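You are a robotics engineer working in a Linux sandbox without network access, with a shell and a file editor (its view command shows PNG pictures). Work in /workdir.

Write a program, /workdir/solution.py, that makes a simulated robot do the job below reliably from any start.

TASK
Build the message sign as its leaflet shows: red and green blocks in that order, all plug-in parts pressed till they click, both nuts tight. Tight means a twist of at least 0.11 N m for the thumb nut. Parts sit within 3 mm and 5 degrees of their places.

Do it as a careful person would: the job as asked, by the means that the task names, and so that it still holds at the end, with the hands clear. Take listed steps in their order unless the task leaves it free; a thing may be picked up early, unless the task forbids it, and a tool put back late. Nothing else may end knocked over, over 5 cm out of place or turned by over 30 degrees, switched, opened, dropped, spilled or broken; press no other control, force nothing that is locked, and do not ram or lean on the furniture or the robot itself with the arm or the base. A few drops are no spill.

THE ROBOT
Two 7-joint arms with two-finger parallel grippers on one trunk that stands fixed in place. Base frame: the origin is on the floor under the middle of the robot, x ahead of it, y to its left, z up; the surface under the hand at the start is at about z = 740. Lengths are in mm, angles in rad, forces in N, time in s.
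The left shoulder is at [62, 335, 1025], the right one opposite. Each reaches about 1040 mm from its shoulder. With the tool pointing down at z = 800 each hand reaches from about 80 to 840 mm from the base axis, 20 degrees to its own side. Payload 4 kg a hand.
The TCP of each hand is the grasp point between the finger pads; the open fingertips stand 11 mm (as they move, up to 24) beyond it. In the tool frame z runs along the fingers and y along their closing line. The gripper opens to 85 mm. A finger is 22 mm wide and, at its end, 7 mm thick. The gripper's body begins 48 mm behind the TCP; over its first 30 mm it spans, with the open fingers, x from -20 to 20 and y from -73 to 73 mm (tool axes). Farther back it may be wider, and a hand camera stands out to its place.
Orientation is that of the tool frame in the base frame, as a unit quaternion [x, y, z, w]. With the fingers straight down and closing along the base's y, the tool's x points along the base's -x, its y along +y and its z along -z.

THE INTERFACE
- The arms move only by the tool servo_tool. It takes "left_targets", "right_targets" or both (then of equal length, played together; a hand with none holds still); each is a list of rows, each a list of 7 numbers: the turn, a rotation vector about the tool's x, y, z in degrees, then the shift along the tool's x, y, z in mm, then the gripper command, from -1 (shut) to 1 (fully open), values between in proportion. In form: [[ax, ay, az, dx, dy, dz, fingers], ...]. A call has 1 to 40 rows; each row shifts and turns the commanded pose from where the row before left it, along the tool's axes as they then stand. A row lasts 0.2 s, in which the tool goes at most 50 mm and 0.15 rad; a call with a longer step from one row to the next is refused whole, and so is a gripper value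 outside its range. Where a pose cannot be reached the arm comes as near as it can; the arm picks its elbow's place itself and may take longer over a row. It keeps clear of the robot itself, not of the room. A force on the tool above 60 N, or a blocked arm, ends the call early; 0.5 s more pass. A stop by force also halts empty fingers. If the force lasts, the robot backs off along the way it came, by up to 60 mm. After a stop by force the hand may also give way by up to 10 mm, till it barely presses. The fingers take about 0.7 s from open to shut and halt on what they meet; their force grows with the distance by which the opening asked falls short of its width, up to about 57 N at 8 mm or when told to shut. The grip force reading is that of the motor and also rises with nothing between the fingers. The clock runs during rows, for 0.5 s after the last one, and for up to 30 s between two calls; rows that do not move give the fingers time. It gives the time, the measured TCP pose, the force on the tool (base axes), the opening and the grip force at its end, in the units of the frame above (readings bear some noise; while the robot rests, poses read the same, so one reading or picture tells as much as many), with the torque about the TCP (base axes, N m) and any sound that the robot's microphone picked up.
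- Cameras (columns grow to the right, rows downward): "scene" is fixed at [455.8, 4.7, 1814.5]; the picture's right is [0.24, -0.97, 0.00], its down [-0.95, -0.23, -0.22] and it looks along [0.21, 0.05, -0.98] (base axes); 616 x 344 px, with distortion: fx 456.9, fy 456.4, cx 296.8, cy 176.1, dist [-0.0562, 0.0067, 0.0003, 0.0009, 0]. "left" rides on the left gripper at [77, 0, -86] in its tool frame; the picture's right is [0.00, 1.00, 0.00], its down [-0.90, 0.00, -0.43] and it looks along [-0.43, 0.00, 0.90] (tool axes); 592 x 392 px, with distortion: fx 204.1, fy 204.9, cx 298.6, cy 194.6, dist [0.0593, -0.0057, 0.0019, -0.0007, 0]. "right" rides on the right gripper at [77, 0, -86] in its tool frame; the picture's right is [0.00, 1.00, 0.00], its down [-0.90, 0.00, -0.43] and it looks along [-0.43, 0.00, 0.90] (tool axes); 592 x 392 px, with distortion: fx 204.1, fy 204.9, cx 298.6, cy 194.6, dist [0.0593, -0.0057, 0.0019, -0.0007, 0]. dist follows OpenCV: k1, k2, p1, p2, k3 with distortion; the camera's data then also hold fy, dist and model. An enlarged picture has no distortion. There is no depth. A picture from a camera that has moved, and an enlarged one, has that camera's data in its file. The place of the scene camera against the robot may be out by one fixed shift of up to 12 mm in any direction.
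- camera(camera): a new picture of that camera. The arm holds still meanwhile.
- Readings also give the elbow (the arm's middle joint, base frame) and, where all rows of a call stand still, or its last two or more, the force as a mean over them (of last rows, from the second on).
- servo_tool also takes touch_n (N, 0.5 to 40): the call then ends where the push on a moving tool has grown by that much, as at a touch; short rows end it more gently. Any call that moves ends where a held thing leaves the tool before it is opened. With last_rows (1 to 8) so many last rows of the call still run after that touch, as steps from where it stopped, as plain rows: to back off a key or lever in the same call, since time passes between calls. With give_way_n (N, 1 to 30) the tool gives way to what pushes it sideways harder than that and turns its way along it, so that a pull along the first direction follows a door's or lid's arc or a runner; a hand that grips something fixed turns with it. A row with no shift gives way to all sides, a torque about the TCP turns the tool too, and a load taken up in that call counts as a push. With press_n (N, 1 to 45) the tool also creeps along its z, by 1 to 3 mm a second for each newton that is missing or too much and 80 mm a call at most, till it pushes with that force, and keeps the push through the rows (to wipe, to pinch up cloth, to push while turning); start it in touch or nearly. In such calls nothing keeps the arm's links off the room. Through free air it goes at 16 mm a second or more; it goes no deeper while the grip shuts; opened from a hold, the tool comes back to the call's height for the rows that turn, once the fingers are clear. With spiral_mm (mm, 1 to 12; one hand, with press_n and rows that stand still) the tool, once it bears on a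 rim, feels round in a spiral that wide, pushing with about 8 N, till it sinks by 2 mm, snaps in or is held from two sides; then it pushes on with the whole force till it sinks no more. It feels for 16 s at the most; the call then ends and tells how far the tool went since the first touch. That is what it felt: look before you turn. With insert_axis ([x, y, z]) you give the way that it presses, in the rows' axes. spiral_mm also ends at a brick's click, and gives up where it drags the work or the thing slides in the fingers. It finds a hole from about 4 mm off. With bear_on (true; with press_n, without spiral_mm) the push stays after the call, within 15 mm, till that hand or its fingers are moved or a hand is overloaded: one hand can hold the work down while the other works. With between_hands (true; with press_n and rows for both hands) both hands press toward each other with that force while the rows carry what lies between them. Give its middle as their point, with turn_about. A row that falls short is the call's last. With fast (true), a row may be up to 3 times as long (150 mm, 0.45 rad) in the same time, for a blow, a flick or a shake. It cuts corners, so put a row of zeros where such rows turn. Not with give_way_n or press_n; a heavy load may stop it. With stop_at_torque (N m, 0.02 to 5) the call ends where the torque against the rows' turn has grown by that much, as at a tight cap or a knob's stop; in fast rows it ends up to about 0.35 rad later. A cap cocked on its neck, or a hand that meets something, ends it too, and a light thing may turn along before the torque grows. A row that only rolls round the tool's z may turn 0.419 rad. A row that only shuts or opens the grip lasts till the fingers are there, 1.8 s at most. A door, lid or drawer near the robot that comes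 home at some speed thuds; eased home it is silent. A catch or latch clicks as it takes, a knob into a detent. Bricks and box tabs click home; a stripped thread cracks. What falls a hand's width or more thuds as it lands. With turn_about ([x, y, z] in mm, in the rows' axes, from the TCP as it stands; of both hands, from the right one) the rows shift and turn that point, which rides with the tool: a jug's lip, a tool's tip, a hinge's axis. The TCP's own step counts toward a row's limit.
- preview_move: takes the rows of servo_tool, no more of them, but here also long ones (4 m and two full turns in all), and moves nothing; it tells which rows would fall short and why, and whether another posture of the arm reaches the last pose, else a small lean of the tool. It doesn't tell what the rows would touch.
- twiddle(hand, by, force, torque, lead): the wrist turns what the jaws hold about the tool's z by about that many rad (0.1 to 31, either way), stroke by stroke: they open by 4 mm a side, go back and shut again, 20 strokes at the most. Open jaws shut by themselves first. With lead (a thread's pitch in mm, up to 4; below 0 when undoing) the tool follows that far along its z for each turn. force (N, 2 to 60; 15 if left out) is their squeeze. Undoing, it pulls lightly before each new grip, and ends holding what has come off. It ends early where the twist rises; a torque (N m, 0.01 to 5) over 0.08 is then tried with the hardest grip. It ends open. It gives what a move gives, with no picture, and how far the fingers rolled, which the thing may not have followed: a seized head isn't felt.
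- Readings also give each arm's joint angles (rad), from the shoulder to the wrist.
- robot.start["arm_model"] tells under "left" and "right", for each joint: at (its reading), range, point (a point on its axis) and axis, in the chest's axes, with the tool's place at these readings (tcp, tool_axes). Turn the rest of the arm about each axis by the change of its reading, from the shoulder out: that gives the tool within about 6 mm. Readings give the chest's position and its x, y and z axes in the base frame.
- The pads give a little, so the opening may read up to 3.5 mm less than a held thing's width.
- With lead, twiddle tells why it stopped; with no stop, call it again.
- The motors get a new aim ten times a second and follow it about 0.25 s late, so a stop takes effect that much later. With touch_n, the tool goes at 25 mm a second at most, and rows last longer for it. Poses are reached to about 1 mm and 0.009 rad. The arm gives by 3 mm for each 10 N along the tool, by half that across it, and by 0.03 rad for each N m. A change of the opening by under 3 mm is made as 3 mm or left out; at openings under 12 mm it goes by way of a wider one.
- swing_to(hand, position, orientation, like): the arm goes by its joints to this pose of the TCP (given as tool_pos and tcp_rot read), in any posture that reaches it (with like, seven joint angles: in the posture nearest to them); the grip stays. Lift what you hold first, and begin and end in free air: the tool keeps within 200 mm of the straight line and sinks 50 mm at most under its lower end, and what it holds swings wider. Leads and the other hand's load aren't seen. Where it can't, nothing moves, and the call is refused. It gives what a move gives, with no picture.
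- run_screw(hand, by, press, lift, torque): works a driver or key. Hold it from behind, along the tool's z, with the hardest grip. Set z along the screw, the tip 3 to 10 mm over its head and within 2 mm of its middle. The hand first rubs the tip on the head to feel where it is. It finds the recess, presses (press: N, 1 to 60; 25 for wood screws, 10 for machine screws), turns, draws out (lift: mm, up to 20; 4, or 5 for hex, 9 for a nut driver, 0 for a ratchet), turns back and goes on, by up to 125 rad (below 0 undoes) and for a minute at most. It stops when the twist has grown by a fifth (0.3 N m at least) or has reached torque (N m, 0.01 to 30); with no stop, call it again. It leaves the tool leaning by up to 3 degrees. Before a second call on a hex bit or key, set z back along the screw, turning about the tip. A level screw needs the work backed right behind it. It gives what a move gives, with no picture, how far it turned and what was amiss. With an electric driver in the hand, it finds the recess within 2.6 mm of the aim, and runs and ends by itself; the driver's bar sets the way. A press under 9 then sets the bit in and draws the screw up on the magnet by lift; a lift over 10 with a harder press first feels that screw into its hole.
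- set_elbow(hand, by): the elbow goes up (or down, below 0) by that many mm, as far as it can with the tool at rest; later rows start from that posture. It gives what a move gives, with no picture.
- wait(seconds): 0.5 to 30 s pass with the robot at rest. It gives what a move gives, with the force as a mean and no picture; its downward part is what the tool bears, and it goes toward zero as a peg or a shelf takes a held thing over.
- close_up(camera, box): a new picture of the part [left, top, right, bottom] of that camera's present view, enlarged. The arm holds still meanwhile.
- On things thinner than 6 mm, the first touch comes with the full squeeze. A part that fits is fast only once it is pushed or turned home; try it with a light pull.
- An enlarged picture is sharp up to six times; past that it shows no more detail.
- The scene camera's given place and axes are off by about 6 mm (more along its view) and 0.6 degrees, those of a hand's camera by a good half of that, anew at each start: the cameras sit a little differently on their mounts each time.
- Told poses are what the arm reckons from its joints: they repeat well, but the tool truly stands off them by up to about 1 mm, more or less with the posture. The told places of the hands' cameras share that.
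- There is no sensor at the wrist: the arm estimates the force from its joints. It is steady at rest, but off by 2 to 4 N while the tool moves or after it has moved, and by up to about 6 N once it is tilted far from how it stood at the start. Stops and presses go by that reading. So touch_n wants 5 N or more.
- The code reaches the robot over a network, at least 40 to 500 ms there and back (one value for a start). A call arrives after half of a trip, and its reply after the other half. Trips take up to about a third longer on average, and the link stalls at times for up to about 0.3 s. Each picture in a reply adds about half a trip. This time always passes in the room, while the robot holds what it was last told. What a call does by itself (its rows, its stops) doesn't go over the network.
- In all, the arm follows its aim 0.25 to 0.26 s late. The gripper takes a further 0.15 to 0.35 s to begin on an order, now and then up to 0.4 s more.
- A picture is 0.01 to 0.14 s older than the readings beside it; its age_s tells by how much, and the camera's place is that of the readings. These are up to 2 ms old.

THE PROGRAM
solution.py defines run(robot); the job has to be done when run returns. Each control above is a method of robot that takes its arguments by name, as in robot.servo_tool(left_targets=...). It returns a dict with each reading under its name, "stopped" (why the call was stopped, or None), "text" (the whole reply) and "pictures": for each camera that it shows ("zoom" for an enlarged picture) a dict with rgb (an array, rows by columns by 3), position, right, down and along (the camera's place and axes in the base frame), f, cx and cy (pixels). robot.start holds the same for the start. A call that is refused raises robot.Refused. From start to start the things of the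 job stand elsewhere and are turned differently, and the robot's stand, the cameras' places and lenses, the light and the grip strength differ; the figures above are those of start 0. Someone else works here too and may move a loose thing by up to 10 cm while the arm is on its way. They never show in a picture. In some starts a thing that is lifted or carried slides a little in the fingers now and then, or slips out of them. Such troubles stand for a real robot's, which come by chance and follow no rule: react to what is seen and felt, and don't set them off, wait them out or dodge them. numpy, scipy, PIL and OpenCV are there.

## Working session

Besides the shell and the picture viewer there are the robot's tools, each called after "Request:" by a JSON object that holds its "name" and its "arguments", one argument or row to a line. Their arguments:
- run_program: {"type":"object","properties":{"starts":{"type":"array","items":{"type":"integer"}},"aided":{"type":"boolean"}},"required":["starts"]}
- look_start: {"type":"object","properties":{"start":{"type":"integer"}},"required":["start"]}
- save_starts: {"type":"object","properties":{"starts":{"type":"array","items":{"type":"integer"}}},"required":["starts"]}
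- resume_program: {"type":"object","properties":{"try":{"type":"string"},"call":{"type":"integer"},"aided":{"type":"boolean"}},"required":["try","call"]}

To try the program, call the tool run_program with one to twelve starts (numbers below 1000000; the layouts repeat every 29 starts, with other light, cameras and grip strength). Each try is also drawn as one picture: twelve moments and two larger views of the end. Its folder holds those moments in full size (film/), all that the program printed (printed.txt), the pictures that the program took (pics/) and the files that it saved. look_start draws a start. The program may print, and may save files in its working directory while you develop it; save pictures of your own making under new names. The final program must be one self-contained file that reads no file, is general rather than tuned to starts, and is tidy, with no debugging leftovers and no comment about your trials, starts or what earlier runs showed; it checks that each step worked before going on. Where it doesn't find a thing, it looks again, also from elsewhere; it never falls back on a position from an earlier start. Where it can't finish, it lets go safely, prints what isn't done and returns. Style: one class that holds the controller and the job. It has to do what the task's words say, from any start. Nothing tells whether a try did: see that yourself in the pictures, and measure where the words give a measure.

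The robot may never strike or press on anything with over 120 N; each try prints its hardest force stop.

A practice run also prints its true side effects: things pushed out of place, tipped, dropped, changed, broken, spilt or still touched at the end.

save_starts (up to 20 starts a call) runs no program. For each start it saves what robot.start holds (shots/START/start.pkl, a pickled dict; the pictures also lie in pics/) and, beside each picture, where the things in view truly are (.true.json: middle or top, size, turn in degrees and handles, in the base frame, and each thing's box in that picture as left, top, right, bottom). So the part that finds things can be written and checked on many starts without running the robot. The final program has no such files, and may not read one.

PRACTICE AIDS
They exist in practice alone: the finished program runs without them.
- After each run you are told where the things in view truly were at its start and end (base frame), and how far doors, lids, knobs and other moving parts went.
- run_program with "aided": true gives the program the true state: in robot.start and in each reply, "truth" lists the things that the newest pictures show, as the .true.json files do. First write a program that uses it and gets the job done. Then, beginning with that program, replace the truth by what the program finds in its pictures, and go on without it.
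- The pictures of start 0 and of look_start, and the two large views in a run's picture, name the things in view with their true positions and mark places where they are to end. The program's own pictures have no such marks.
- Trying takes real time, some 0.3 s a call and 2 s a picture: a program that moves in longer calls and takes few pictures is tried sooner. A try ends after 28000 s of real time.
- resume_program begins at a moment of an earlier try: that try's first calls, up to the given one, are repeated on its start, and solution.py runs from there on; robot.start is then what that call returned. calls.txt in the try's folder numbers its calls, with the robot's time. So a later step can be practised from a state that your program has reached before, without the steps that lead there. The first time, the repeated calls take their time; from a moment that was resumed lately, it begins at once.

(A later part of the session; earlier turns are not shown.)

Request:
{"name": "run_program", "arguments": {
  "starts": [131,132,133,134,135,136,137,138,139,140,141,142]
}}

```text
start 131: the program ran to its end; ended at 1096 s after 495 calls; force stops 0; side effects: none; picture: runs/069_start131/film.png
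truly, at the start (base frame, mm): sign back plate middle [714.0, -36.0, 764.0], turned -93.0 degrees; driver board middle [550.0, 140.0, 758.0], turned -88.0 degrees; sign surround middle [566.0, -245.0, 752.0], turned -88.0 degrees; sign window middle [862.0, 208.0, 755.0], turned -90.0 degrees; sign bezel middle [862.0, -235.0, 756.0], turned -89.0 degrees; green dot matrix block middle [651.0, 307.0, 747.0], turned -104.0 degrees; red dot matrix block middle [779.0, 328.0, 747.0], turned -144.0 degrees; red dot matrix block middle [643.0, -254.0, 747.0], turned 126.0 degrees; green dot matrix block middle [676.0, -348.0, 747.0], turned -66.0 degrees; red dot matrix block middle [649.0, 232.0, 747.0], turned -81.0 degrees; red dot matrix block middle [711.0, 215.0, 747.0], turned -97.0 degrees; controller card middle [762.0, -239.0, 747.0], turned -79.0 degrees; buzzer middle [724.0, -456.0, 748.0], turned -97.0 degrees; thumb nut middle [503.0, -205.0, 747.0], turned -77.0 degrees; thumb nut middle [633.0, -85.0, 747.0], turned 136.0 degrees; parts rest middle [550.0, 140.0, 747.0], turned -88.0 degrees
truly, at the end (base frame, mm): 
SHORT left stopped in row 20 (left hand): the held thing left the tool; the commanded pose is now the measured one [ 0.29 -0.34  0.06] 0.09118905661500047 57 [0.202, 1.096, -0.564, 0.817, 0.515, 1.335, 0.85] [426.0, 261.0, 1220.1] [0.9, -0.5, -1.0] ['stopped in row 20 (left hand): the held thing left the tool; the commanded pose is now the measured one']
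Trouble: the green block slipped.
SHORT right stopped in row 4 (right hand): the held thing left the tool; the commanded pose is now the measured one [-34.12  22.33  -0.26] 1.4639085500835631 51 [0.14, 1.075, -0.656, 0.913, 0.579, 1.307, 0.988] [426.1, -284.9, 1227.9] [-0.4, 0.3, 2.2] ['stopped in row 4 (right hand): the held thing left the tool; the commanded pose is now the measured one']
Trouble: the red block slipped.
SHORT left stopped in row 7 (left hand): the held thing left the tool; the commanded pose is now the measured one [ 95.1  132.55  -0.68] 14.23761258214708 197 [0.325, 0.78, -0.183, 1.44, 0.414, 0.775, -0.969] [341.9, 241.0, 1325.0] [0.7, 0.6, 0.9] ['stopped in row 7 (left hand): the held thing left the tool; the commanded pose is now the measured one']
Trouble: the red block slipped.
Trouble: the red block is not where it was seen.
Trouble: the red block is not where it was seen.
Trouble: the red block is not where it was seen.
Trouble: the red block is not where it was seen.
Stopped. Not fitted: red block, red block, buzzer, controller card, surround, window, bezel, thumb nut, thumb nut.

start 132: the program ran to its end; ended at 1267 s after 485 calls; force stops 0; side effects: none; picture: runs/069_start132/film.png
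truly, at the start (base frame, mm): sign back plate middle [618.0, -91.0, 764.0], turned -86.0 degrees; driver board middle [454.0, 112.0, 758.0], turned -92.0 degrees; sign surround middle [467.0, -272.0, 752.0], turned -88.0 degrees; sign window middle [721.0, 109.0, 755.0], turned -93.0 degrees; sign bezel middle [762.0, -254.0, 756.0], turned -86.0 degrees; green dot matrix block middle [618.0, 224.0, 747.0], turned 169.0 degrees; red dot matrix block middle [560.0, 155.0, 747.0], turned -44.0 degrees; red dot matrix block middle [565.0, -510.0, 747.0], turned 51.0 degrees; green dot matrix block middle [740.0, -475.0, 747.0], turned 121.0 degrees; red dot matrix block middle [570.0, 309.0, 747.0], turned -63.0 degrees; red dot matrix block middle [634.0, 128.0, 747.0], turned -84.0 degrees; controller card middle [666.0, -489.0, 747.0], turned 12.0 degrees; buzzer middle [552.0, -334.0, 748.0], turned -7.0 degrees; thumb nut middle [547.0, -289.0, 747.0], turned 50.0 degrees; thumb nut middle [578.0, -407.0, 747.0], turned 101.0 degrees; parts rest middle [454.0, 112.0, 747.0], turned -92.0 degrees
truly, at the end (base frame, mm): sign back plate middle [617.0, -91.0, 764.0], turned -86.0 degrees; driver board middle [618.0, -91.0, 756.0], turned -86.0 degrees; sign surround middle [618.0, -91.0, 760.0], turned -86.0 degrees; sign window middle [617.0, -91.0, 773.0], turned -86.0 degrees; sign bezel middle [617.0, -92.0, 777.0], turned -86.0 degrees; green dot matrix block middle [612.0, 6.0, 762.0], turned 94.0 degrees; red dot matrix block middle [617.0, -72.0, 762.0], turned -86.0 degrees; red dot matrix block middle [621.0, -149.0, 762.0], turned 94.0 degrees; green dot matrix block middle [619.0, -110.0, 762.0], turned -86.0 degrees; red dot matrix block middle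 [624.0, -188.0, 762.0], turned -86.0 degrees; red dot matrix block middle [614.0, -33.0, 762.0], turned -86.0 degrees; controller card middle [626.0, -223.0, 762.0], turned 94.0 degrees; buzzer middle [609.0, 41.0, 762.0], turned 86.0 degrees; thumb nut middle [607.0, 66.0, 787.0], turned 88.0 degrees; thumb nut middle [627.0, -249.0, 787.0], turned 125.0 degrees; power lead middle [569.0, -625.0, 743.0]
The sign is built.

start 133: the program ran to its end; ended at 1139 s after 520 calls; force stops 0; side effects: none; picture: runs/069_start133/film.png
truly, at the start (base frame, mm): sign back plate middle [572.0, 37.0, 764.0], turned -91.0 degrees; driver board middle [460.0, 253.0, 758.0], turned -93.0 degrees; sign surround middle [486.0, -153.0, 752.0], turned -92.0 degrees; sign window middle [753.0, 267.0, 755.0], turned -97.0 degrees; sign bezel middle [713.0, -186.0, 756.0], turned -93.0 degrees; green dot matrix block middle [648.0, 178.0, 747.0], turned 99.0 degrees; red dot matrix block middle [554.0, 345.0, 747.0], turned -53.0 degrees; red dot matrix block middle [627.0, -214.0, 747.0], turned -23.0 degrees; green dot matrix block middle [793.0, -156.0, 747.0], turned 92.0 degrees; red dot matrix block middle [662.0, 358.0, 747.0], turned -97.0 degrees; red dot matrix block middle [586.0, 275.0, 747.0], turned 30.0 degrees; controller card middle [473.0, -374.0, 747.0], turned -44.0 degrees; buzzer middle [551.0, -257.0, 748.0], turned 68.0 degrees; thumb nut middle [423.0, -228.0, 747.0], turned -122.0 degrees; thumb nut middle [682.0, -399.0, 747.0], turned 7.0 degrees; parts rest middle [460.0, 253.0, 747.0], turned -93.0 degrees
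truly, at the end (base frame, mm): sign back plate middle [573.0, 37.0, 764.0], turned -91.0 degrees; driver board middle [573.0, 36.0, 756.0], turned -91.0 degrees; sign surround middle [573.0, 36.0, 760.0], turned -91.0 degrees; sign window middle [572.0, 36.0, 773.0], turned -91.0 degrees; sign bezel middle [572.0, 36.0, 777.0], turned -91.0 degrees; green dot matrix block middle [575.0, 133.0, 762.0], turned 89.0 degrees; red dot matrix block middle [571.0, -22.0, 762.0], turned -91.0 degrees; red dot matrix block middle [573.0, 55.0, 762.0], turned 89.0 degrees; green dot matrix block middle [572.0, 17.0, 762.0], turned 89.0 degrees; red dot matrix block middle [570.0, -61.0, 762.0], turned 89.0 degrees; red dot matrix block middle [574.0, 94.0, 762.0], turned -91.0 degrees; buzzer middle [576.0, 168.0, 762.0], turned 7.0 degrees; thumb nut middle [576.0, 195.0, 787.0], turned -84.0 degrees; thumb nut middle [569.0, -121.0, 787.0], turned 19.0 degrees; power lead middle [569.0, -525.0, 743.0]; power plug middle [664.0, -477.0, 747.0], turned -90.0 degrees
The sign is built.

start 134: the program ran to its end; ended at 1207 s after 527 calls; force stops 0; side effects: none; picture: runs/069_start134/film.png
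truly, at the start (base frame, mm): sign back plate middle [611.0, 70.0, 764.0], turned -87.0 degrees; driver board middle [462.0, 264.0, 758.0], turned -89.0 degrees; sign surround middle [493.0, -94.0, 752.0], turned -92.0 degrees; sign window middle [734.0, 259.0, 755.0], turned -90.0 degrees; sign bezel middle [728.0, -149.0, 756.0], turned -87.0 degrees; green dot matrix block middle [574.0, 391.0, 747.0], turned 80.0 degrees; red dot matrix block middle [549.0, 310.0, 747.0], turned 109.0 degrees; red dot matrix block middle [569.0, -338.0, 747.0], turned 168.0 degrees; green dot matrix block middle [577.0, -203.0, 747.0], turned -90.0 degrees; red dot matrix block middle [578.0, 458.0, 747.0], turned -163.0 degrees; red dot matrix block middle [614.0, 309.0, 747.0], turned 151.0 degrees; controller card middle [649.0, -300.0, 747.0], turned -64.0 degrees; buzzer middle [424.0, -64.0, 748.0], turned -47.0 degrees; thumb nut middle [514.0, -363.0, 747.0], turned 2.0 degrees; thumb nut middle [700.0, -383.0, 747.0], turned 158.0 degrees; parts rest middle [462.0, 264.0, 747.0], turned -89.0 degrees
truly, at the end (base frame, mm): sign back plate middle [611.0, 70.0, 764.0], turned -87.0 degrees; driver board middle [611.0, 69.0, 756.0], turned -87.0 degrees; sign surround middle [611.0, 70.0, 760.0], turned -87.0 degrees; sign window middle [612.0, 70.0, 773.0], turned -87.0 degrees; sign bezel middle [611.0, 70.0, 777.0], turned -87.0 degrees; green dot matrix block middle [606.0, 166.0, 762.0], turned -87.0 degrees; red dot matrix block middle [608.0, 127.0, 762.0], turned 93.0 degrees; red dot matrix block middle [614.0, 11.0, 762.0], turned -87.0 degrees; green dot matrix block middle [612.0, 50.0, 762.0], turned -87.0 degrees; red dot matrix block middle [616.0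, -27.0, 762.0], turned 93.0 degrees; red dot matrix block middle [610.0, 89.0, 762.0], turned 93.0 degrees; controller card middle [618.0, -62.0, 762.0], turned 93.0 degrees; buzzer middle [604.0, 201.0, 762.0], turned -89.0 degrees; thumb nut middle [603.0, 228.0, 787.0], turned 20.0 degrees; thumb nut middle [619.0, -88.0, 787.0], turned 162.0 degrees; power lead middle [569.0, -475.0, 743.0]
Trouble: the green block is not where it was seen.
The sign is built.

start 135: the program ran to its end; ended at 1518 s after 586 calls; force stops 0; side effects: none; picture: runs/069_start135/film.png
truly, at the start (base frame, mm): sign back plate middle [572.0, -95.0, 764.0], turned -94.0 degrees; driver board middle [411.0, 153.0, 758.0], turned -94.0 degrees; sign surround middle [424.0, -250.0, 752.0], turned -90.0 degrees; sign window middle [677.0, 162.0, 755.0], turned -87.0 degrees; sign bezel middle [683.0, -246.0, 756.0], turned -89.0 degrees; green dot matrix block middle [590.0, 212.0, 747.0], turned -152.0 degrees; red dot matrix block middle [512.0, 177.0, 747.0], turned 176.0 degrees; red dot matrix block middle [625.0, -462.0, 747.0], turned 81.0 degrees; green dot matrix block middle [641.0, -528.0, 747.0], turned -115.0 degrees; red dot matrix block middle [588.0, 290.0, 747.0], turned 88.0 degrees; red dot matrix block middle [590.0, 119.0, 747.0], turned 73.0 degrees; controller card middle [358.0, -138.0, 747.0], turned 3.0 degrees; buzzer middle [511.0, -307.0, 748.0], turned -32.0 degrees; thumb nut middle [494.0, -185.0, 747.0], turned 141.0 degrees; thumb nut middle [540.0, -412.0, 747.0], turned 96.0 degrees; parts rest middle [411.0, 153.0, 747.0], turned -94.0 degrees
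truly, at the end (base frame, mm): sign back plate middle [571.0, -96.0, 764.0], turned -93.0 degrees; driver board middle [571.0, -97.0, 756.0], turned -93.0 degrees; sign surround middle [570.0, -96.0, 760.0], turned -93.0 degrees; sign window middle [570.0, -96.0, 773.0], turned -93.0 degrees; sign bezel middle [571.0, -96.0, 777.0], turned -93.0 degrees; green dot matrix block middle [576.0, 0.0, 762.0], turned 87.0 degrees; red dot matrix block middle [572.0, -77.0, 762.0], turned 87.0 degrees; red dot matrix block middle [567.0, -155.0, 762.0], turned -93.0 degrees; green dot matrix block middle [570.0, -116.0, 762.0], turned -93.0 degrees; red dot matrix block middle [565.0, -194.0, 762.0], turned 87.0 degrees; red dot matrix block middle [574.0, -39.0, 762.0], turned 87.0 degrees; controller card middle [563.0, -228.0, 762.0], turned 86.0 degrees; thumb nut middle [580.0, 61.0, 787.0], turned 154.0 degrees; thumb nut middle [562.0, -254.0, 787.0], turned 113.0 degrees; power lead middle [519.0, -625.0, 743.0]; power plug middle [614.0, -577.0, 747.0], turned -90.0 degrees
SHORT right stopped in row 4 (right hand): the held thing left the tool; the commanded pose is now the measured one [-33.35  78.46  -0.19] 1.3584292321454206 202 [-0.024, 0.817, -0.723, 1.56, 0.607, 0.997, 0.66] [363.8, -344.9, 1316.0] [-0.4, 0.4, 0.9] ['stopped in row 4 (right hand): the held thing left the tool; the commanded pose is now the measured one']
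Trouble: the red block slipped.
SHORT right stopped in row 4 (right hand): the held thing left the tool; the commanded pose is now the measured one [-17.37 -37.2    0.24] 0.9531058328186875 185 [0.199, 0.768, -0.621, 1.593, 0.518, 0.958, 0.536] [345.1, -279.0, 1330.0] [-0.9, -0.6, 0.9] ['stopped in row 4 (right hand): the held thing left the tool; the commanded pose is now the measured one']
Trouble: the surround slipped.
Trouble: the fingers missed the surround.
The sign is built.

start 136: the program ran to its end; ended at 1219 s after 535 calls; force stops 0; side effects: none; picture: runs/069_start136/film.png
truly, at the start (base frame, mm): sign back plate middle [597.0, -29.0, 764.0], turned -83.0 degrees; driver board middle [480.0, 175.0, 758.0], turned -90.0 degrees; sign surround middle [435.0, -291.0, 752.0], turned -84.0 degrees; sign window middle [776.0, 182.0, 755.0], turned -94.0 degrees; sign bezel middle [724.0, -190.0, 756.0], turned -92.0 degrees; green dot matrix block middle [684.0, 262.0, 747.0], turned 165.0 degrees; red dot matrix block middle [573.0, 216.0, 747.0], turned 26.0 degrees; red dot matrix block middle [533.0, -267.0, 747.0], turned 49.0 degrees; green dot matrix block middle [535.0, -394.0, 747.0], turned -32.0 degrees; red dot matrix block middle [666.0, 348.0, 747.0], turned 122.0 degrees; red dot matrix block middle [412.0, 222.0, 747.0], turned -90.0 degrees; controller card middle [808.0, -193.0, 747.0], turned 139.0 degrees; buzzer middle [508.0, -321.0, 748.0], turned -172.0 degrees; thumb nut middle [633.0, -372.0, 747.0], turned 43.0 degrees; thumb nut middle [520.0, -499.0, 747.0], turned 87.0 degrees; parts rest middle [480.0, 175.0, 747.0], turned -90.0 degrees
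truly, at the end (base frame, mm): sign back plate middle [596.0, -29.0, 764.0], turned -84.0 degrees; driver board middle [596.0, -29.0, 756.0], turned -84.0 degrees; sign surround middle [596.0, -28.0, 760.0], turned -84.0 degrees; sign window middle [596.0, -28.0, 773.0], turned -84.0 degrees; sign bezel middle [596.0, -29.0, 777.0], turned -84.0 degrees; green dot matrix block middle [585.0, 67.0, 762.0], turned 96.0 degrees; red dot matrix block middle [594.0, -10.0, 762.0], turned -84.0 degrees; red dot matrix block middle [603.0, -87.0, 762.0], turned 96.0 degrees; green dot matrix block middle [598.0, -48.0, 762.0], turned 96.0 degrees; red dot matrix block middle [607.0, -126.0, 762.0], turned 96.0 degrees; red dot matrix block middle [590.0, 29.0, 762.0], turned -84.0 degrees; controller card middle [611.0, -160.0, 762.0], turned 96.0 degrees; thumb nut middle [579.0, 128.0, 787.0], turned 88.0 degrees; thumb nut middle [614.0, -186.0, 787.0], turned 114.0 degrees; power lead middle [569.0, -575.0, 743.0]; power plug middle [664.0, -527.0, 747.0], turned -90.0 degrees
Trouble: the fingers missed the red block.
The sign is built.

start 137: the program ran to its end; ended at 1531 s after 725 calls; force stops 0; side effects: none; picture: runs/069_start137/film.png
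truly, at the start (base frame, mm): sign back plate middle [697.0, -49.0, 764.0], turned -90.0 degrees; driver board middle [575.0, 154.0, 758.0], turned -103.0 degrees; sign surround middle [587.0, -260.0, 752.0], turned -87.0 degrees; sign window middle [812.0, 150.0, 755.0], turned -91.0 degrees; sign bezel middle [824.0, -229.0, 756.0], turned -90.0 degrees; green dot matrix block middle [736.0, 348.0, 747.0], turned -126.0 degrees; red dot matrix block middle [730.0, 173.0, 747.0], turned -104.0 degrees; red dot matrix block middle [768.0, -466.0, 747.0], turned 83.0 degrees; green dot matrix block middle [692.0, -406.0, 747.0], turned -72.0 degrees; red dot matrix block middle [635.0, 362.0, 747.0], turned -59.0 degrees; red dot matrix block middle [673.0, 246.0, 747.0], turned -11.0 degrees; controller card middle [582.0, -480.0, 747.0], turned 176.0 degrees; buzzer middle [606.0, -42.0, 748.0], turned -178.0 degrees; thumb nut middle [518.0, -178.0, 747.0], turned -34.0 degrees; thumb nut middle [673.0, -299.0, 747.0], turned 95.0 degrees; buzzer holder middle [740.0, -320.0, 745.0], turned -90.0 degrees
truly, at the end (base frame, mm): sign back plate middle [655.0, -50.0, 764.0], turned -91.0 degrees; driver board middle [656.0, -50.0, 756.0], turned -91.0 degrees; sign surround middle [655.0, -51.0, 760.0], turned -90.0 degrees; sign window middle [655.0, -50.0, 773.0], turned -90.0 degrees; sign bezel middle [655.0, -50.0, 777.0], turned -91.0 degrees; green dot matrix block middle [656.0, 47.0, 762.0], turned 89.0 degrees; red dot matrix block middle [656.0, 8.0, 762.0], turned 89.0 degrees; red dot matrix block middle [655.0, -109.0, 762.0], turned -91.0 degrees; green dot matrix block middle [655.0, -70.0, 762.0], turned -91.0 degrees; red dot matrix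 block middle [656.0, -31.0, 762.0], turned -91.0 degrees; red dot matrix block middle [655.0, -147.0, 762.0], turned 89.0 degrees; buzzer middle [657.0, 82.0, 762.0], turned 91.0 degrees; thumb nut middle [657.0, 108.0, 787.0], turned -28.0 degrees; thumb nut middle [654.0, -208.0, 787.0], turned 106.0 degrees; power lead middle [669.0, -575.0, 743.0]; power plug middle [764.0, -527.0, 747.0], turned -90.0 degrees
Trouble: the green block is not where it was seen.
SHORT right stopped in row 5 (right hand): the held thing left the tool; the commanded pose is now the measured one [   9.33 -214.47   -0.47] 122.63064176840116 76 [-0.051, 0.901, -0.202, 1.145, 0.178, 1.112, -0.724] [388.0, -352.0, 1287.0] [-2.4, -0.1, 0.7] ['stopped in row 5 (right hand): the held thing left the tool; the commanded pose is now the measured one']
Trouble: the green block slipped.
SHORT right stopped in row 1 (right hand): the held thing left the tool; the commanded pose is now the measured one [ -0.41   0.   -37.  ] 0.3667169391466178 107 [-0.079, 0.976, -0.288, 1.133, 0.272, 1.073, -0.216] [406.0, -363.0, 1262.1] [-3.6, 1.0, 0.5] ['stopped in row 1 (right hand): the held thing left the tool; the commanded pose is now the measured one']
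Trouble: the thumb nut slipped.
The sign is built.

start 138: the program ran to its end; ended at 1611 s after 684 calls; force stops 0; side effects: none; picture: runs/069_start138/film.png
truly, at the start (base frame, mm): sign back plate middle [727.0, -59.0, 764.0], turned -90.0 degrees; driver board middle [554.0, 102.0, 758.0], turned -91.0 degrees; sign surround middle [558.0, -263.0, 752.0], turned -88.0 degrees; sign window middle [870.0, 136.0, 755.0], turned -80.0 degrees; sign bezel middle [884.0, -253.0, 756.0], turned -86.0 degrees; green dot matrix block middle [737.0, 167.0, 747.0], turned 170.0 degrees; red dot matrix block middle [635.0, 178.0, 747.0], turned -100.0 degrees; red dot matrix block middle [644.0, -346.0, 747.0], turned 55.0 degrees; green dot matrix block middle [732.0, -282.0, 747.0], turned 150.0 degrees; red dot matrix block middle [722.0, 225.0, 747.0], turned 4.0 degrees; red dot matrix block middle [654.0, 264.0, 747.0], turned 102.0 degrees; controller card middle [715.0, -518.0, 747.0], turned 71.0 degrees; buzzer middle [624.0, -475.0, 748.0], turned 31.0 degrees; thumb nut middle [739.0, -458.0, 747.0], turned 103.0 degrees; thumb nut middle [623.0, -154.0, 747.0], turned -163.0 degrees; parts rest middle [554.0, 102.0, 747.0], turned -91.0 degrees
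truly, at the end (base frame, mm): sign back plate middle [704.0, -58.0, 764.0], turned -100.0 degrees; driver board middle [705.0, -59.0, 756.0], turned -100.0 degrees; sign surround middle [557.0, -263.0, 752.0], turned -88.0 degrees; sign window middle [870.0, 136.0, 755.0], turned -80.0 degrees; sign bezel middle [884.0, -253.0, 756.0], turned -86.0 degrees; green dot matrix block middle [737.0, 167.0, 747.0], turned 170.0 degrees; red dot matrix block middle [683.0, 125.0, 747.0], turned -105.0 degrees; red dot matrix block middle [644.0, -346.0, 747.0], turned 55.0 degrees; green dot matrix block middle [732.0, -282.0, 747.0], turned 150.0 degrees; red dot matrix block middle [722.0, 225.0, 747.0], turned 4.0 degrees; red dot matrix block middle [654.0, 264.0, 747.0], turned 102.0 degrees; controller card middle [715.0, -518.0, 747.0], turned 71.0 degrees; buzzer middle [624.0, -475.0, 748.0], turned 31.0 degrees; thumb nut middle [739.0, -458.0, 747.0], turned 103.0 degrees; thumb nut middle [624.0, -154.0, 747.0], turned -163.0 degrees; power lead middle [669.0, -625.0, 743.0]
SHORT right stopped in row 2 (right hand): the held thing left the tool; the commanded pose is now the measured one [-0.35 -0.8  -0.24] 0.3348730348385344 113 [0.667, 0.949, 0.079, 1.175, -0.072, 1.016, -2.168] [331.9, -122.0, 1270.0] [2.0, -0.3, -1.6] ['stopped in row 2 (right hand): the held thing left the tool; the commanded pose is now the measured one']
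Trouble: the driver board slipped.
Trouble: the driver board slipped.
SHORT left stopped in row 1 (left hand): the held thing left the tool; the commanded pose is now the measured one [ 0.06 -0.82  0.44] 0.10535976859391598 36 [0.26, 1.215, -0.738, 0.634, 0.473, 1.6, 0.867] [441.9, 235.9, 1175.1] [1.1, -0.7, 0.8] ['stopped in row 1 (left hand): the held thing left the tool; the commanded pose is now the measured one']
Trouble: the driver board slipped.
Trouble: the driver board does not show in its place.
Trouble: the driver board does not show in its place.
SHORT right stopped in row 4 (right hand): the held thing left the tool; the commanded pose is now the measured one [ 38.55 -48.53   0.93] 0.7521517420877152 61 [0.401, 1.094, -0.635, 0.852, 0.565, 1.323, 0.67] [405.1, -191.0, 1221.1] [2.0, -0.4, -0.7] ['stopped in row 4 (right hand): the held thing left the tool; the commanded pose is now the measured one']
Trouble: the driver board slipped.
Trouble: the driver board slipped.
Trouble: the green block cannot be taken where it lies.
Trouble: the green block cannot be taken where it lies.
Trouble: the green block cannot be taken where it lies.
Trouble: the green block cannot be taken where it lies.
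Trouble: the green block cannot be taken where it lies.
Trouble: the green block cannot be taken where it lies.
Stopped. Not fitted: green block, red block, red block, green block, red block, red block, buzzer, controller card, surround, window, bezel, thumb nut, thumb nut.

start 139: the program ran to its end; ended at 1160 s after 515 calls; force stops 0; side effects: none; picture: runs/069_start139/film.png
truly, at the start (base frame, mm): sign back plate middle [611.0, -123.0, 764.0], turned -89.0 degrees; driver board middle [460.0, 104.0, 758.0], turned -96.0 degrees; sign surround middle [466.0, -352.0, 752.0], turned -95.0 degrees; sign window middle [771.0, 33.0, 755.0], turned -91.0 degrees; sign bezel middle [714.0, -333.0, 756.0], turned -87.0 degrees; green dot matrix block middle [569.0, 152.0, 747.0], turned 60.0 degrees; red dot matrix block middle [679.0, 234.0, 747.0], turned -131.0 degrees; red dot matrix block middle [698.0, -575.0, 747.0], turned 164.0 degrees; green dot matrix block middle [558.0, -403.0, 747.0], turned -61.0 degrees; red dot matrix block middle [552.0, 234.0, 747.0], turned -2.0 degrees; red dot matrix block middle [667.0, 108.0, 747.0], turned -105.0 degrees; controller card middle [628.0, -475.0, 747.0], turned 170.0 degrees; buzzer middle [687.0, -69.0, 748.0], turned -106.0 degrees; thumb nut middle [808.0, -364.0, 747.0], turned 176.0 degrees; thumb nut middle [629.0, -357.0, 747.0], turned 10.0 degrees; parts rest middle [460.0, 104.0, 747.0], turned -96.0 degrees
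truly, at the end (base frame, mm): sign back plate middle [607.0, -121.0, 764.0], turned -88.0 degrees; driver board middle [607.0, -122.0, 756.0], turned -88.0 degrees; sign surround middle [607.0, -121.0, 760.0], turned -88.0 degrees; sign window middle [607.0, -121.0, 773.0], turned -88.0 degrees; sign bezel middle [607.0, -121.0, 777.0], turned -88.0 degrees; green dot matrix block middle [604.0, -25.0, 762.0], turned -88.0 degrees; red dot matrix block middle [611.0, -218.0, 762.0], turned -88.0 degrees; red dot matrix block middle [610.0, -180.0, 762.0], turned -88.0 degrees; green dot matrix block middle [608.0, -141.0, 762.0], turned 92.0 degrees; red dot matrix block middle [607.0, -102.0, 762.0], turned -88.0 degrees; red dot matrix block middle [605.0, -63.0, 762.0], turned -88.0 degrees; buzzer middle [602.0, 10.0, 762.0], turned -44.0 degrees; thumb nut middle [613.0, -279.0, 787.0], turned 152.0 degrees; thumb nut middle [601.0, 37.0, 787.0], turned 53.0 degrees; power supply middle [602.0, 650.0, 754.0], turned -93.0 degrees; power lead middle [569.0, -675.0, 743.0]
The sign is built.

start 140: the program ran to its end; ended at 1282 s after 538 calls; force stops 0; side effects: none; picture: runs/069_start140/film.png
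truly, at the start (base frame, mm): sign back plate middle [633.0, 31.0, 764.0], turned -87.0 degrees; driver board middle [522.0, 228.0, 758.0], turned -88.0 degrees; sign surround middle [538.0, -132.0, 752.0], turned -89.0 degrees; sign window middle [819.0, 233.0, 755.0], turned -79.0 degrees; sign bezel middle [778.0, -165.0, 756.0], turned -90.0 degrees; green dot matrix block middle [595.0, 412.0, 747.0], turned -133.0 degrees; red dot matrix block middle [609.0, 277.0, 747.0], turned -155.0 degrees; red dot matrix block middle [638.0, -243.0, 747.0], turned 96.0 degrees; green dot matrix block middle [544.0, -363.0, 747.0], turned -163.0 degrees; red dot matrix block middle [677.0, 407.0, 747.0], turned 51.0 degrees; red dot matrix block middle [701.0, 257.0, 747.0], turned -164.0 degrees; controller card middle [854.0, -131.0, 747.0], turned -2.0 degrees; buzzer middle [682.0, -347.0, 748.0], turned -9.0 degrees; thumb nut middle [488.0, -339.0, 747.0], turned -120.0 degrees; thumb nut middle [724.0, 112.0, 747.0], turned 121.0 degrees; parts rest middle [522.0, 228.0, 747.0], turned -88.0 degrees
truly, at the end (base frame, mm): sign back plate middle [632.0, 30.0, 764.0], turned -87.0 degrees; driver board middle [632.0, 30.0, 756.0], turned -87.0 degrees; sign surround middle [632.0, 30.0, 760.0], turned -87.0 degrees; sign window middle [632.0, 30.0, 773.0], turned -87.0 degrees; sign bezel middle [632.0, 30.0, 777.0], turned -87.0 degrees; green dot matrix block middle [627.0, 127.0, 762.0], turned 93.0 degrees; red dot matrix block middle [631.0, 49.0, 762.0], turned 93.0 degrees; red dot matrix block middle [635.0, -28.0, 762.0], turned 93.0 degrees; green dot matrix block middle [633.0, 10.0, 762.0], turned -87.0 degrees; red dot matrix block middle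 [637.0, -67.0, 762.0], turned -86.0 degrees; red dot matrix block middle [629.0, 88.0, 762.0], turned 93.0 degrees; controller card middle [639.0, -102.0, 762.0], turned 93.0 degrees; buzzer middle [625.0, 162.0, 762.0], turned -65.0 degrees; thumb nut middle [641.0, -128.0, 787.0], turned -100.0 degrees; power lead middle [619.0, -525.0, 743.0]; power plug middle [714.0, -477.0, 747.0], turned -90.0 degrees
The sign is built.

start 141: the program ran to its end; ended at 1216 s after 543 calls; force stops 0; side effects: none; picture: runs/069_start141/film.png
truly, at the start (base frame, mm): sign back plate middle [672.0, -51.0, 764.0], turned -94.0 degrees; driver board middle [539.0, 143.0, 758.0], turned -101.0 degrees; sign surround middle [530.0, -215.0, 752.0], turned -90.0 degrees; sign window middle [778.0, 175.0, 755.0], turned -90.0 degrees; sign bezel middle [779.0, -198.0, 756.0], turned -91.0 degrees; green dot matrix block middle [698.0, 355.0, 747.0], turned -135.0 degrees; red dot matrix block middle [694.0, 205.0, 747.0], turned 160.0 degrees; red dot matrix block middle [868.0, -405.0, 747.0], turned 79.0 degrees; green dot matrix block middle [638.0, -318.0, 747.0], turned -91.0 degrees; red dot matrix block middle [649.0, 282.0, 747.0], turned 29.0 degrees; red dot matrix block middle [508.0, 368.0, 747.0], turned -178.0 degrees; controller card middle [797.0, -458.0, 747.0], turned -138.0 degrees; buzzer middle [469.0, -110.0, 748.0], turned 168.0 degrees; thumb nut middle [703.0, -419.0, 747.0], turned 95.0 degrees; thumb nut middle [589.0, -243.0, 747.0], turned 20.0 degrees; parts rest middle [539.0, 143.0, 747.0], turned -101.0 degrees
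truly, at the end (base frame, mm): sign back plate middle [672.0, -51.0, 764.0], turned -94.0 degrees; driver board middle [673.0, -51.0, 756.0], turned -94.0 degrees; sign surround middle [672.0, -51.0, 760.0], turned -94.0 degrees; sign window middle [673.0, -51.0, 773.0], turned -94.0 degrees; sign bezel middle [672.0, -51.0, 777.0], turned -94.0 degrees; green dot matrix block middle [680.0, 46.0, 762.0], turned 86.0 degrees; red dot matrix block middle [677.0, 7.0, 762.0], turned 86.0 degrees; red dot matrix block middle [668.0, -109.0, 762.0], turned 86.0 degrees; green dot matrix block middle [671.0, -70.0, 762.0], turned -94.0 degrees; red dot matrix block middle [674.0, -31.0, 762.0], turned -94.0 degrees; red dot matrix block middle [665.0, -147.0, 762.0], turned -94.0 degrees; buzzer middle [682.0, 81.0, 762.0], turned 119.0 degrees; thumb nut middle [661.0, -208.0, 787.0], turned 84.0 degrees; thumb nut middle [684.0, 107.0, 787.0], turned 22.0 degrees; power lead middle [619.0, -575.0, 743.0]; power plug middle [714.0, -527.0, 747.0], turned -90.0 degrees
The sign is built.

start 142: the program ran to its end; ended at 1455 s after 576 calls; force stops 0; side effects: none; picture: runs/069_start142/film.png
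truly, at the start (base frame, mm): sign back plate middle [705.0, 18.0, 764.0], turned -90.0 degrees; driver board middle [586.0, 267.0, 758.0], turned -93.0 degrees; sign surround middle [559.0, -113.0, 752.0], turned -95.0 degrees; sign window middle [849.0, 250.0, 755.0], turned -85.0 degrees; sign bezel middle [844.0, -161.0, 756.0], turned -86.0 degrees; green dot matrix block middle [755.0, 330.0, 747.0], turned -103.0 degrees; red dot matrix block middle [750.0, 249.0, 747.0], turned 127.0 degrees; red dot matrix block middle [758.0, -219.0, 747.0], turned 94.0 degrees; green dot matrix block middle [771.0, -378.0, 747.0], turned -83.0 degrees; red dot matrix block middle [693.0, 321.0, 747.0], turned -89.0 degrees; red dot matrix block middle [717.0, 392.0, 747.0], turned -90.0 degrees; controller card middle [655.0, -198.0, 747.0], turned 67.0 degrees; buzzer middle [639.0, -105.0, 748.0], turned 49.0 degrees; thumb nut middle [647.0, -298.0, 747.0], turned 76.0 degrees; thumb nut middle [688.0, -244.0, 747.0], turned -1.0 degrees; buzzer holder middle [740.0, -270.0, 745.0], turned -90.0 degrees
truly, at the end (base frame, mm): sign back plate middle [655.0, 92.0, 764.0], turned -96.0 degrees; driver board middle [655.0, 92.0, 756.0], turned -96.0 degrees; sign surround middle [655.0, 92.0, 760.0], turned -96.0 degrees; sign window middle [655.0, 93.0, 773.0], turned -96.0 degrees; sign bezel middle [655.0, 92.0, 777.0], turned -96.0 degrees; green dot matrix block middle [665.0, 188.0, 762.0], turned 84.0 degrees; red dot matrix block middle [661.0, 150.0, 762.0], turned 84.0 degrees; red dot matrix block middle [645.0, -5.0, 762.0], turned 84.0 degrees; green dot matrix block middle [653.0, 72.0, 762.0], turned -96.0 degrees; red dot matrix block middle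 [657.0, 111.0, 762.0], turned -96.0 degrees; red dot matrix block middle [649.0, 34.0, 762.0], turned 84.0 degrees; controller card middle [641.0, -39.0, 762.0], turned 84.0 degrees; buzzer middle [669.0, 223.0, 762.0], turned 43.0 degrees; thumb nut middle [638.0, -65.0, 787.0], turned 106.0 degrees; thumb nut middle [671.0, 249.0, 787.0], turned -2.0 degrees; power lead middle [669.0, -525.0, 743.0]
SHORT left  [ 2.61 -3.31 -0.01] 0.8031565894152819 107 [0.051, 1.058, -0.602, 1.042, 0.559, 1.19, 1.079] [425.0, 318.0, 1234.9] [1.8, 0.1, 0.1] []
The sign is built.
```

```bash
cd /workdir && grep -n "" runs/069_start131/log.txt | sed -n '/red block slipped/,$p' | grep -v "rough" | cut -c1-260 | tail -75 | head -60
```

```text
107:Trouble: the red block slipped.
111:  FALLEN red 0.41 [664.   -1.3 762.6] 5.2 [-0.6  1.4] spot [660. -91.]
112:stock [('rest', 552, 139, 92), ('rest', 862, -234, 92), ('rest', 862, 206, 90), ('surround', 566, -246, 92), ('bezel', 862, -234, 92), ('window', 862, 209, 90), ('red', 779, 328, 36), ('red', 761, -539, 12), ('card', 763, -239, 102), ('buzzer', 724, -456, 
113:== step red -58 t 680 call 348
114:  locate red 0.82 1.0 [779.5 327.8 740. ] 36.09
115:  label [0.9  0.28]
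116:  locate red 0.88 1.0 [779.3 328.2 739.8] -143.94
117:pick red left 8.7 15 [-0.5  0.  -0.3] None
118:  taken 1.0 [ 0.05 -0.09 -0.07] [ 0.05 -0.04 -0.02]
119:SHORT left stopped in row 7 (left hand): the held thing left the tool; the commanded pose is now the measured one [ 95.1  132.55  -0.68] 14.23761258214708 197 [0.325, 0.78, -0.183, 1.44, 0.414, 0.775, -0.969] [341.9, 241.0, 1325.0] [0.7, 0.6, 0.9] ['stoppe
120:Trouble: the red block slipped.
124:  FALLEN red 0.37 [653.2  17.2 757.8] 4.7 [-11.2  -2.1] spot [635. 122.]
125:stock [('rest', 552, 139, 92), ('rest', 862, -234, 92), ('rest', 862, 206, 90), ('surround', 566, -246, 92), ('bezel', 862, -234, 92), ('window', 862, 206, 90), ('red', 762, -540, 12), ('red', 760, -609, 84), ('card', 764, -239, 102), ('buzzer', 724, -456,
126:== step red -58 t 792 call 389
127:  locate red 0.05 0.07 [ 758.  -537.2  740. ] 2.46
128:  locate red 0.07 0.11 [ 758.6 -541.8  740. ] -1.45
129:  locate red 0.05 0.05 [ 761.5 -538.1  740. ] 3.52
130:Trouble: the red block is not where it was seen.
134:  FALLEN red 0.09 [ 762.2 -512.2  740. ] 86.1 [0. 0.] spot [ 762. -540.]
135:stock [('rest', 552, 139, 92), ('rest', 862, -234, 92), ('rest', 862, 206, 90), ('surround', 566, -246, 92), ('bezel', 859, -236, 92), ('window', 862, 206, 90), ('red', 760, -635, 12), ('red', 1011, -110, 0), ('card', 764, -239, 102), ('buzzer', 724, -456,
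136:== step red -58 t 897 call 425
137:  locate red 0.08 0.19 [ 992.7 -106.8  740. ] 4.68
138:Trouble: the red block is not where it was seen.
141:  FALLEN red 0.12 [ 985.1 -111.7  740. ] 4.6 [0. 0.] spot [1011. -110.]
142:stock [('rest', 552, 139, 92), ('rest', 862, -234, 92), ('rest', 862, 206, 90), ('surround', 566, -246, 92), ('bezel', 862, -234, 92), ('window', 862, 209, 90), ('red', 761, -513, 78), ('red', 1010, -100, 0), ('card', 763, -239, 102), ('buzzer', 724, -456,
143:== step red -58 t 974 call 452
144:  locate red 0.08 0.2 [ 993.2 -108.7  740. ] 4.32
145:Trouble: the red block is not where it was seen.
148:  FALLEN red 0.11 [ 965.  -174.7  740. ] -0.2 [-0.  0.] spot [1010. -100.]
149:stock [('rest', 552, 139, 92), ('rest', 862, -234, 92), ('rest', 862, 206, 90), ('surround', 566, -246, 92), ('bezel', 862, -236, 92), ('window', 862, 206, 90), ('red', 760, -609, 84), ('red', 761, -515, 78), ('card', 763, -239, 102), ('buzzer', 724, -456,
150:== step red -58 t 1051 call 479
151:  locate red 0.05 0.08 [ 759.  -517.5  740. ] 86.29
152:  locate red 0.08 0.1 [ 758.8 -530.2  740. ] 90.11
153:  locate red 0.05 0.05 [ 762.5 -512.4  740. ] 86.75
154:Trouble: the red block is not where it was seen.
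155:Stopped. Not fitted: red block, red block, buzzer, controller card, surround, window, bezel, thumb nut, thumb nut.
```

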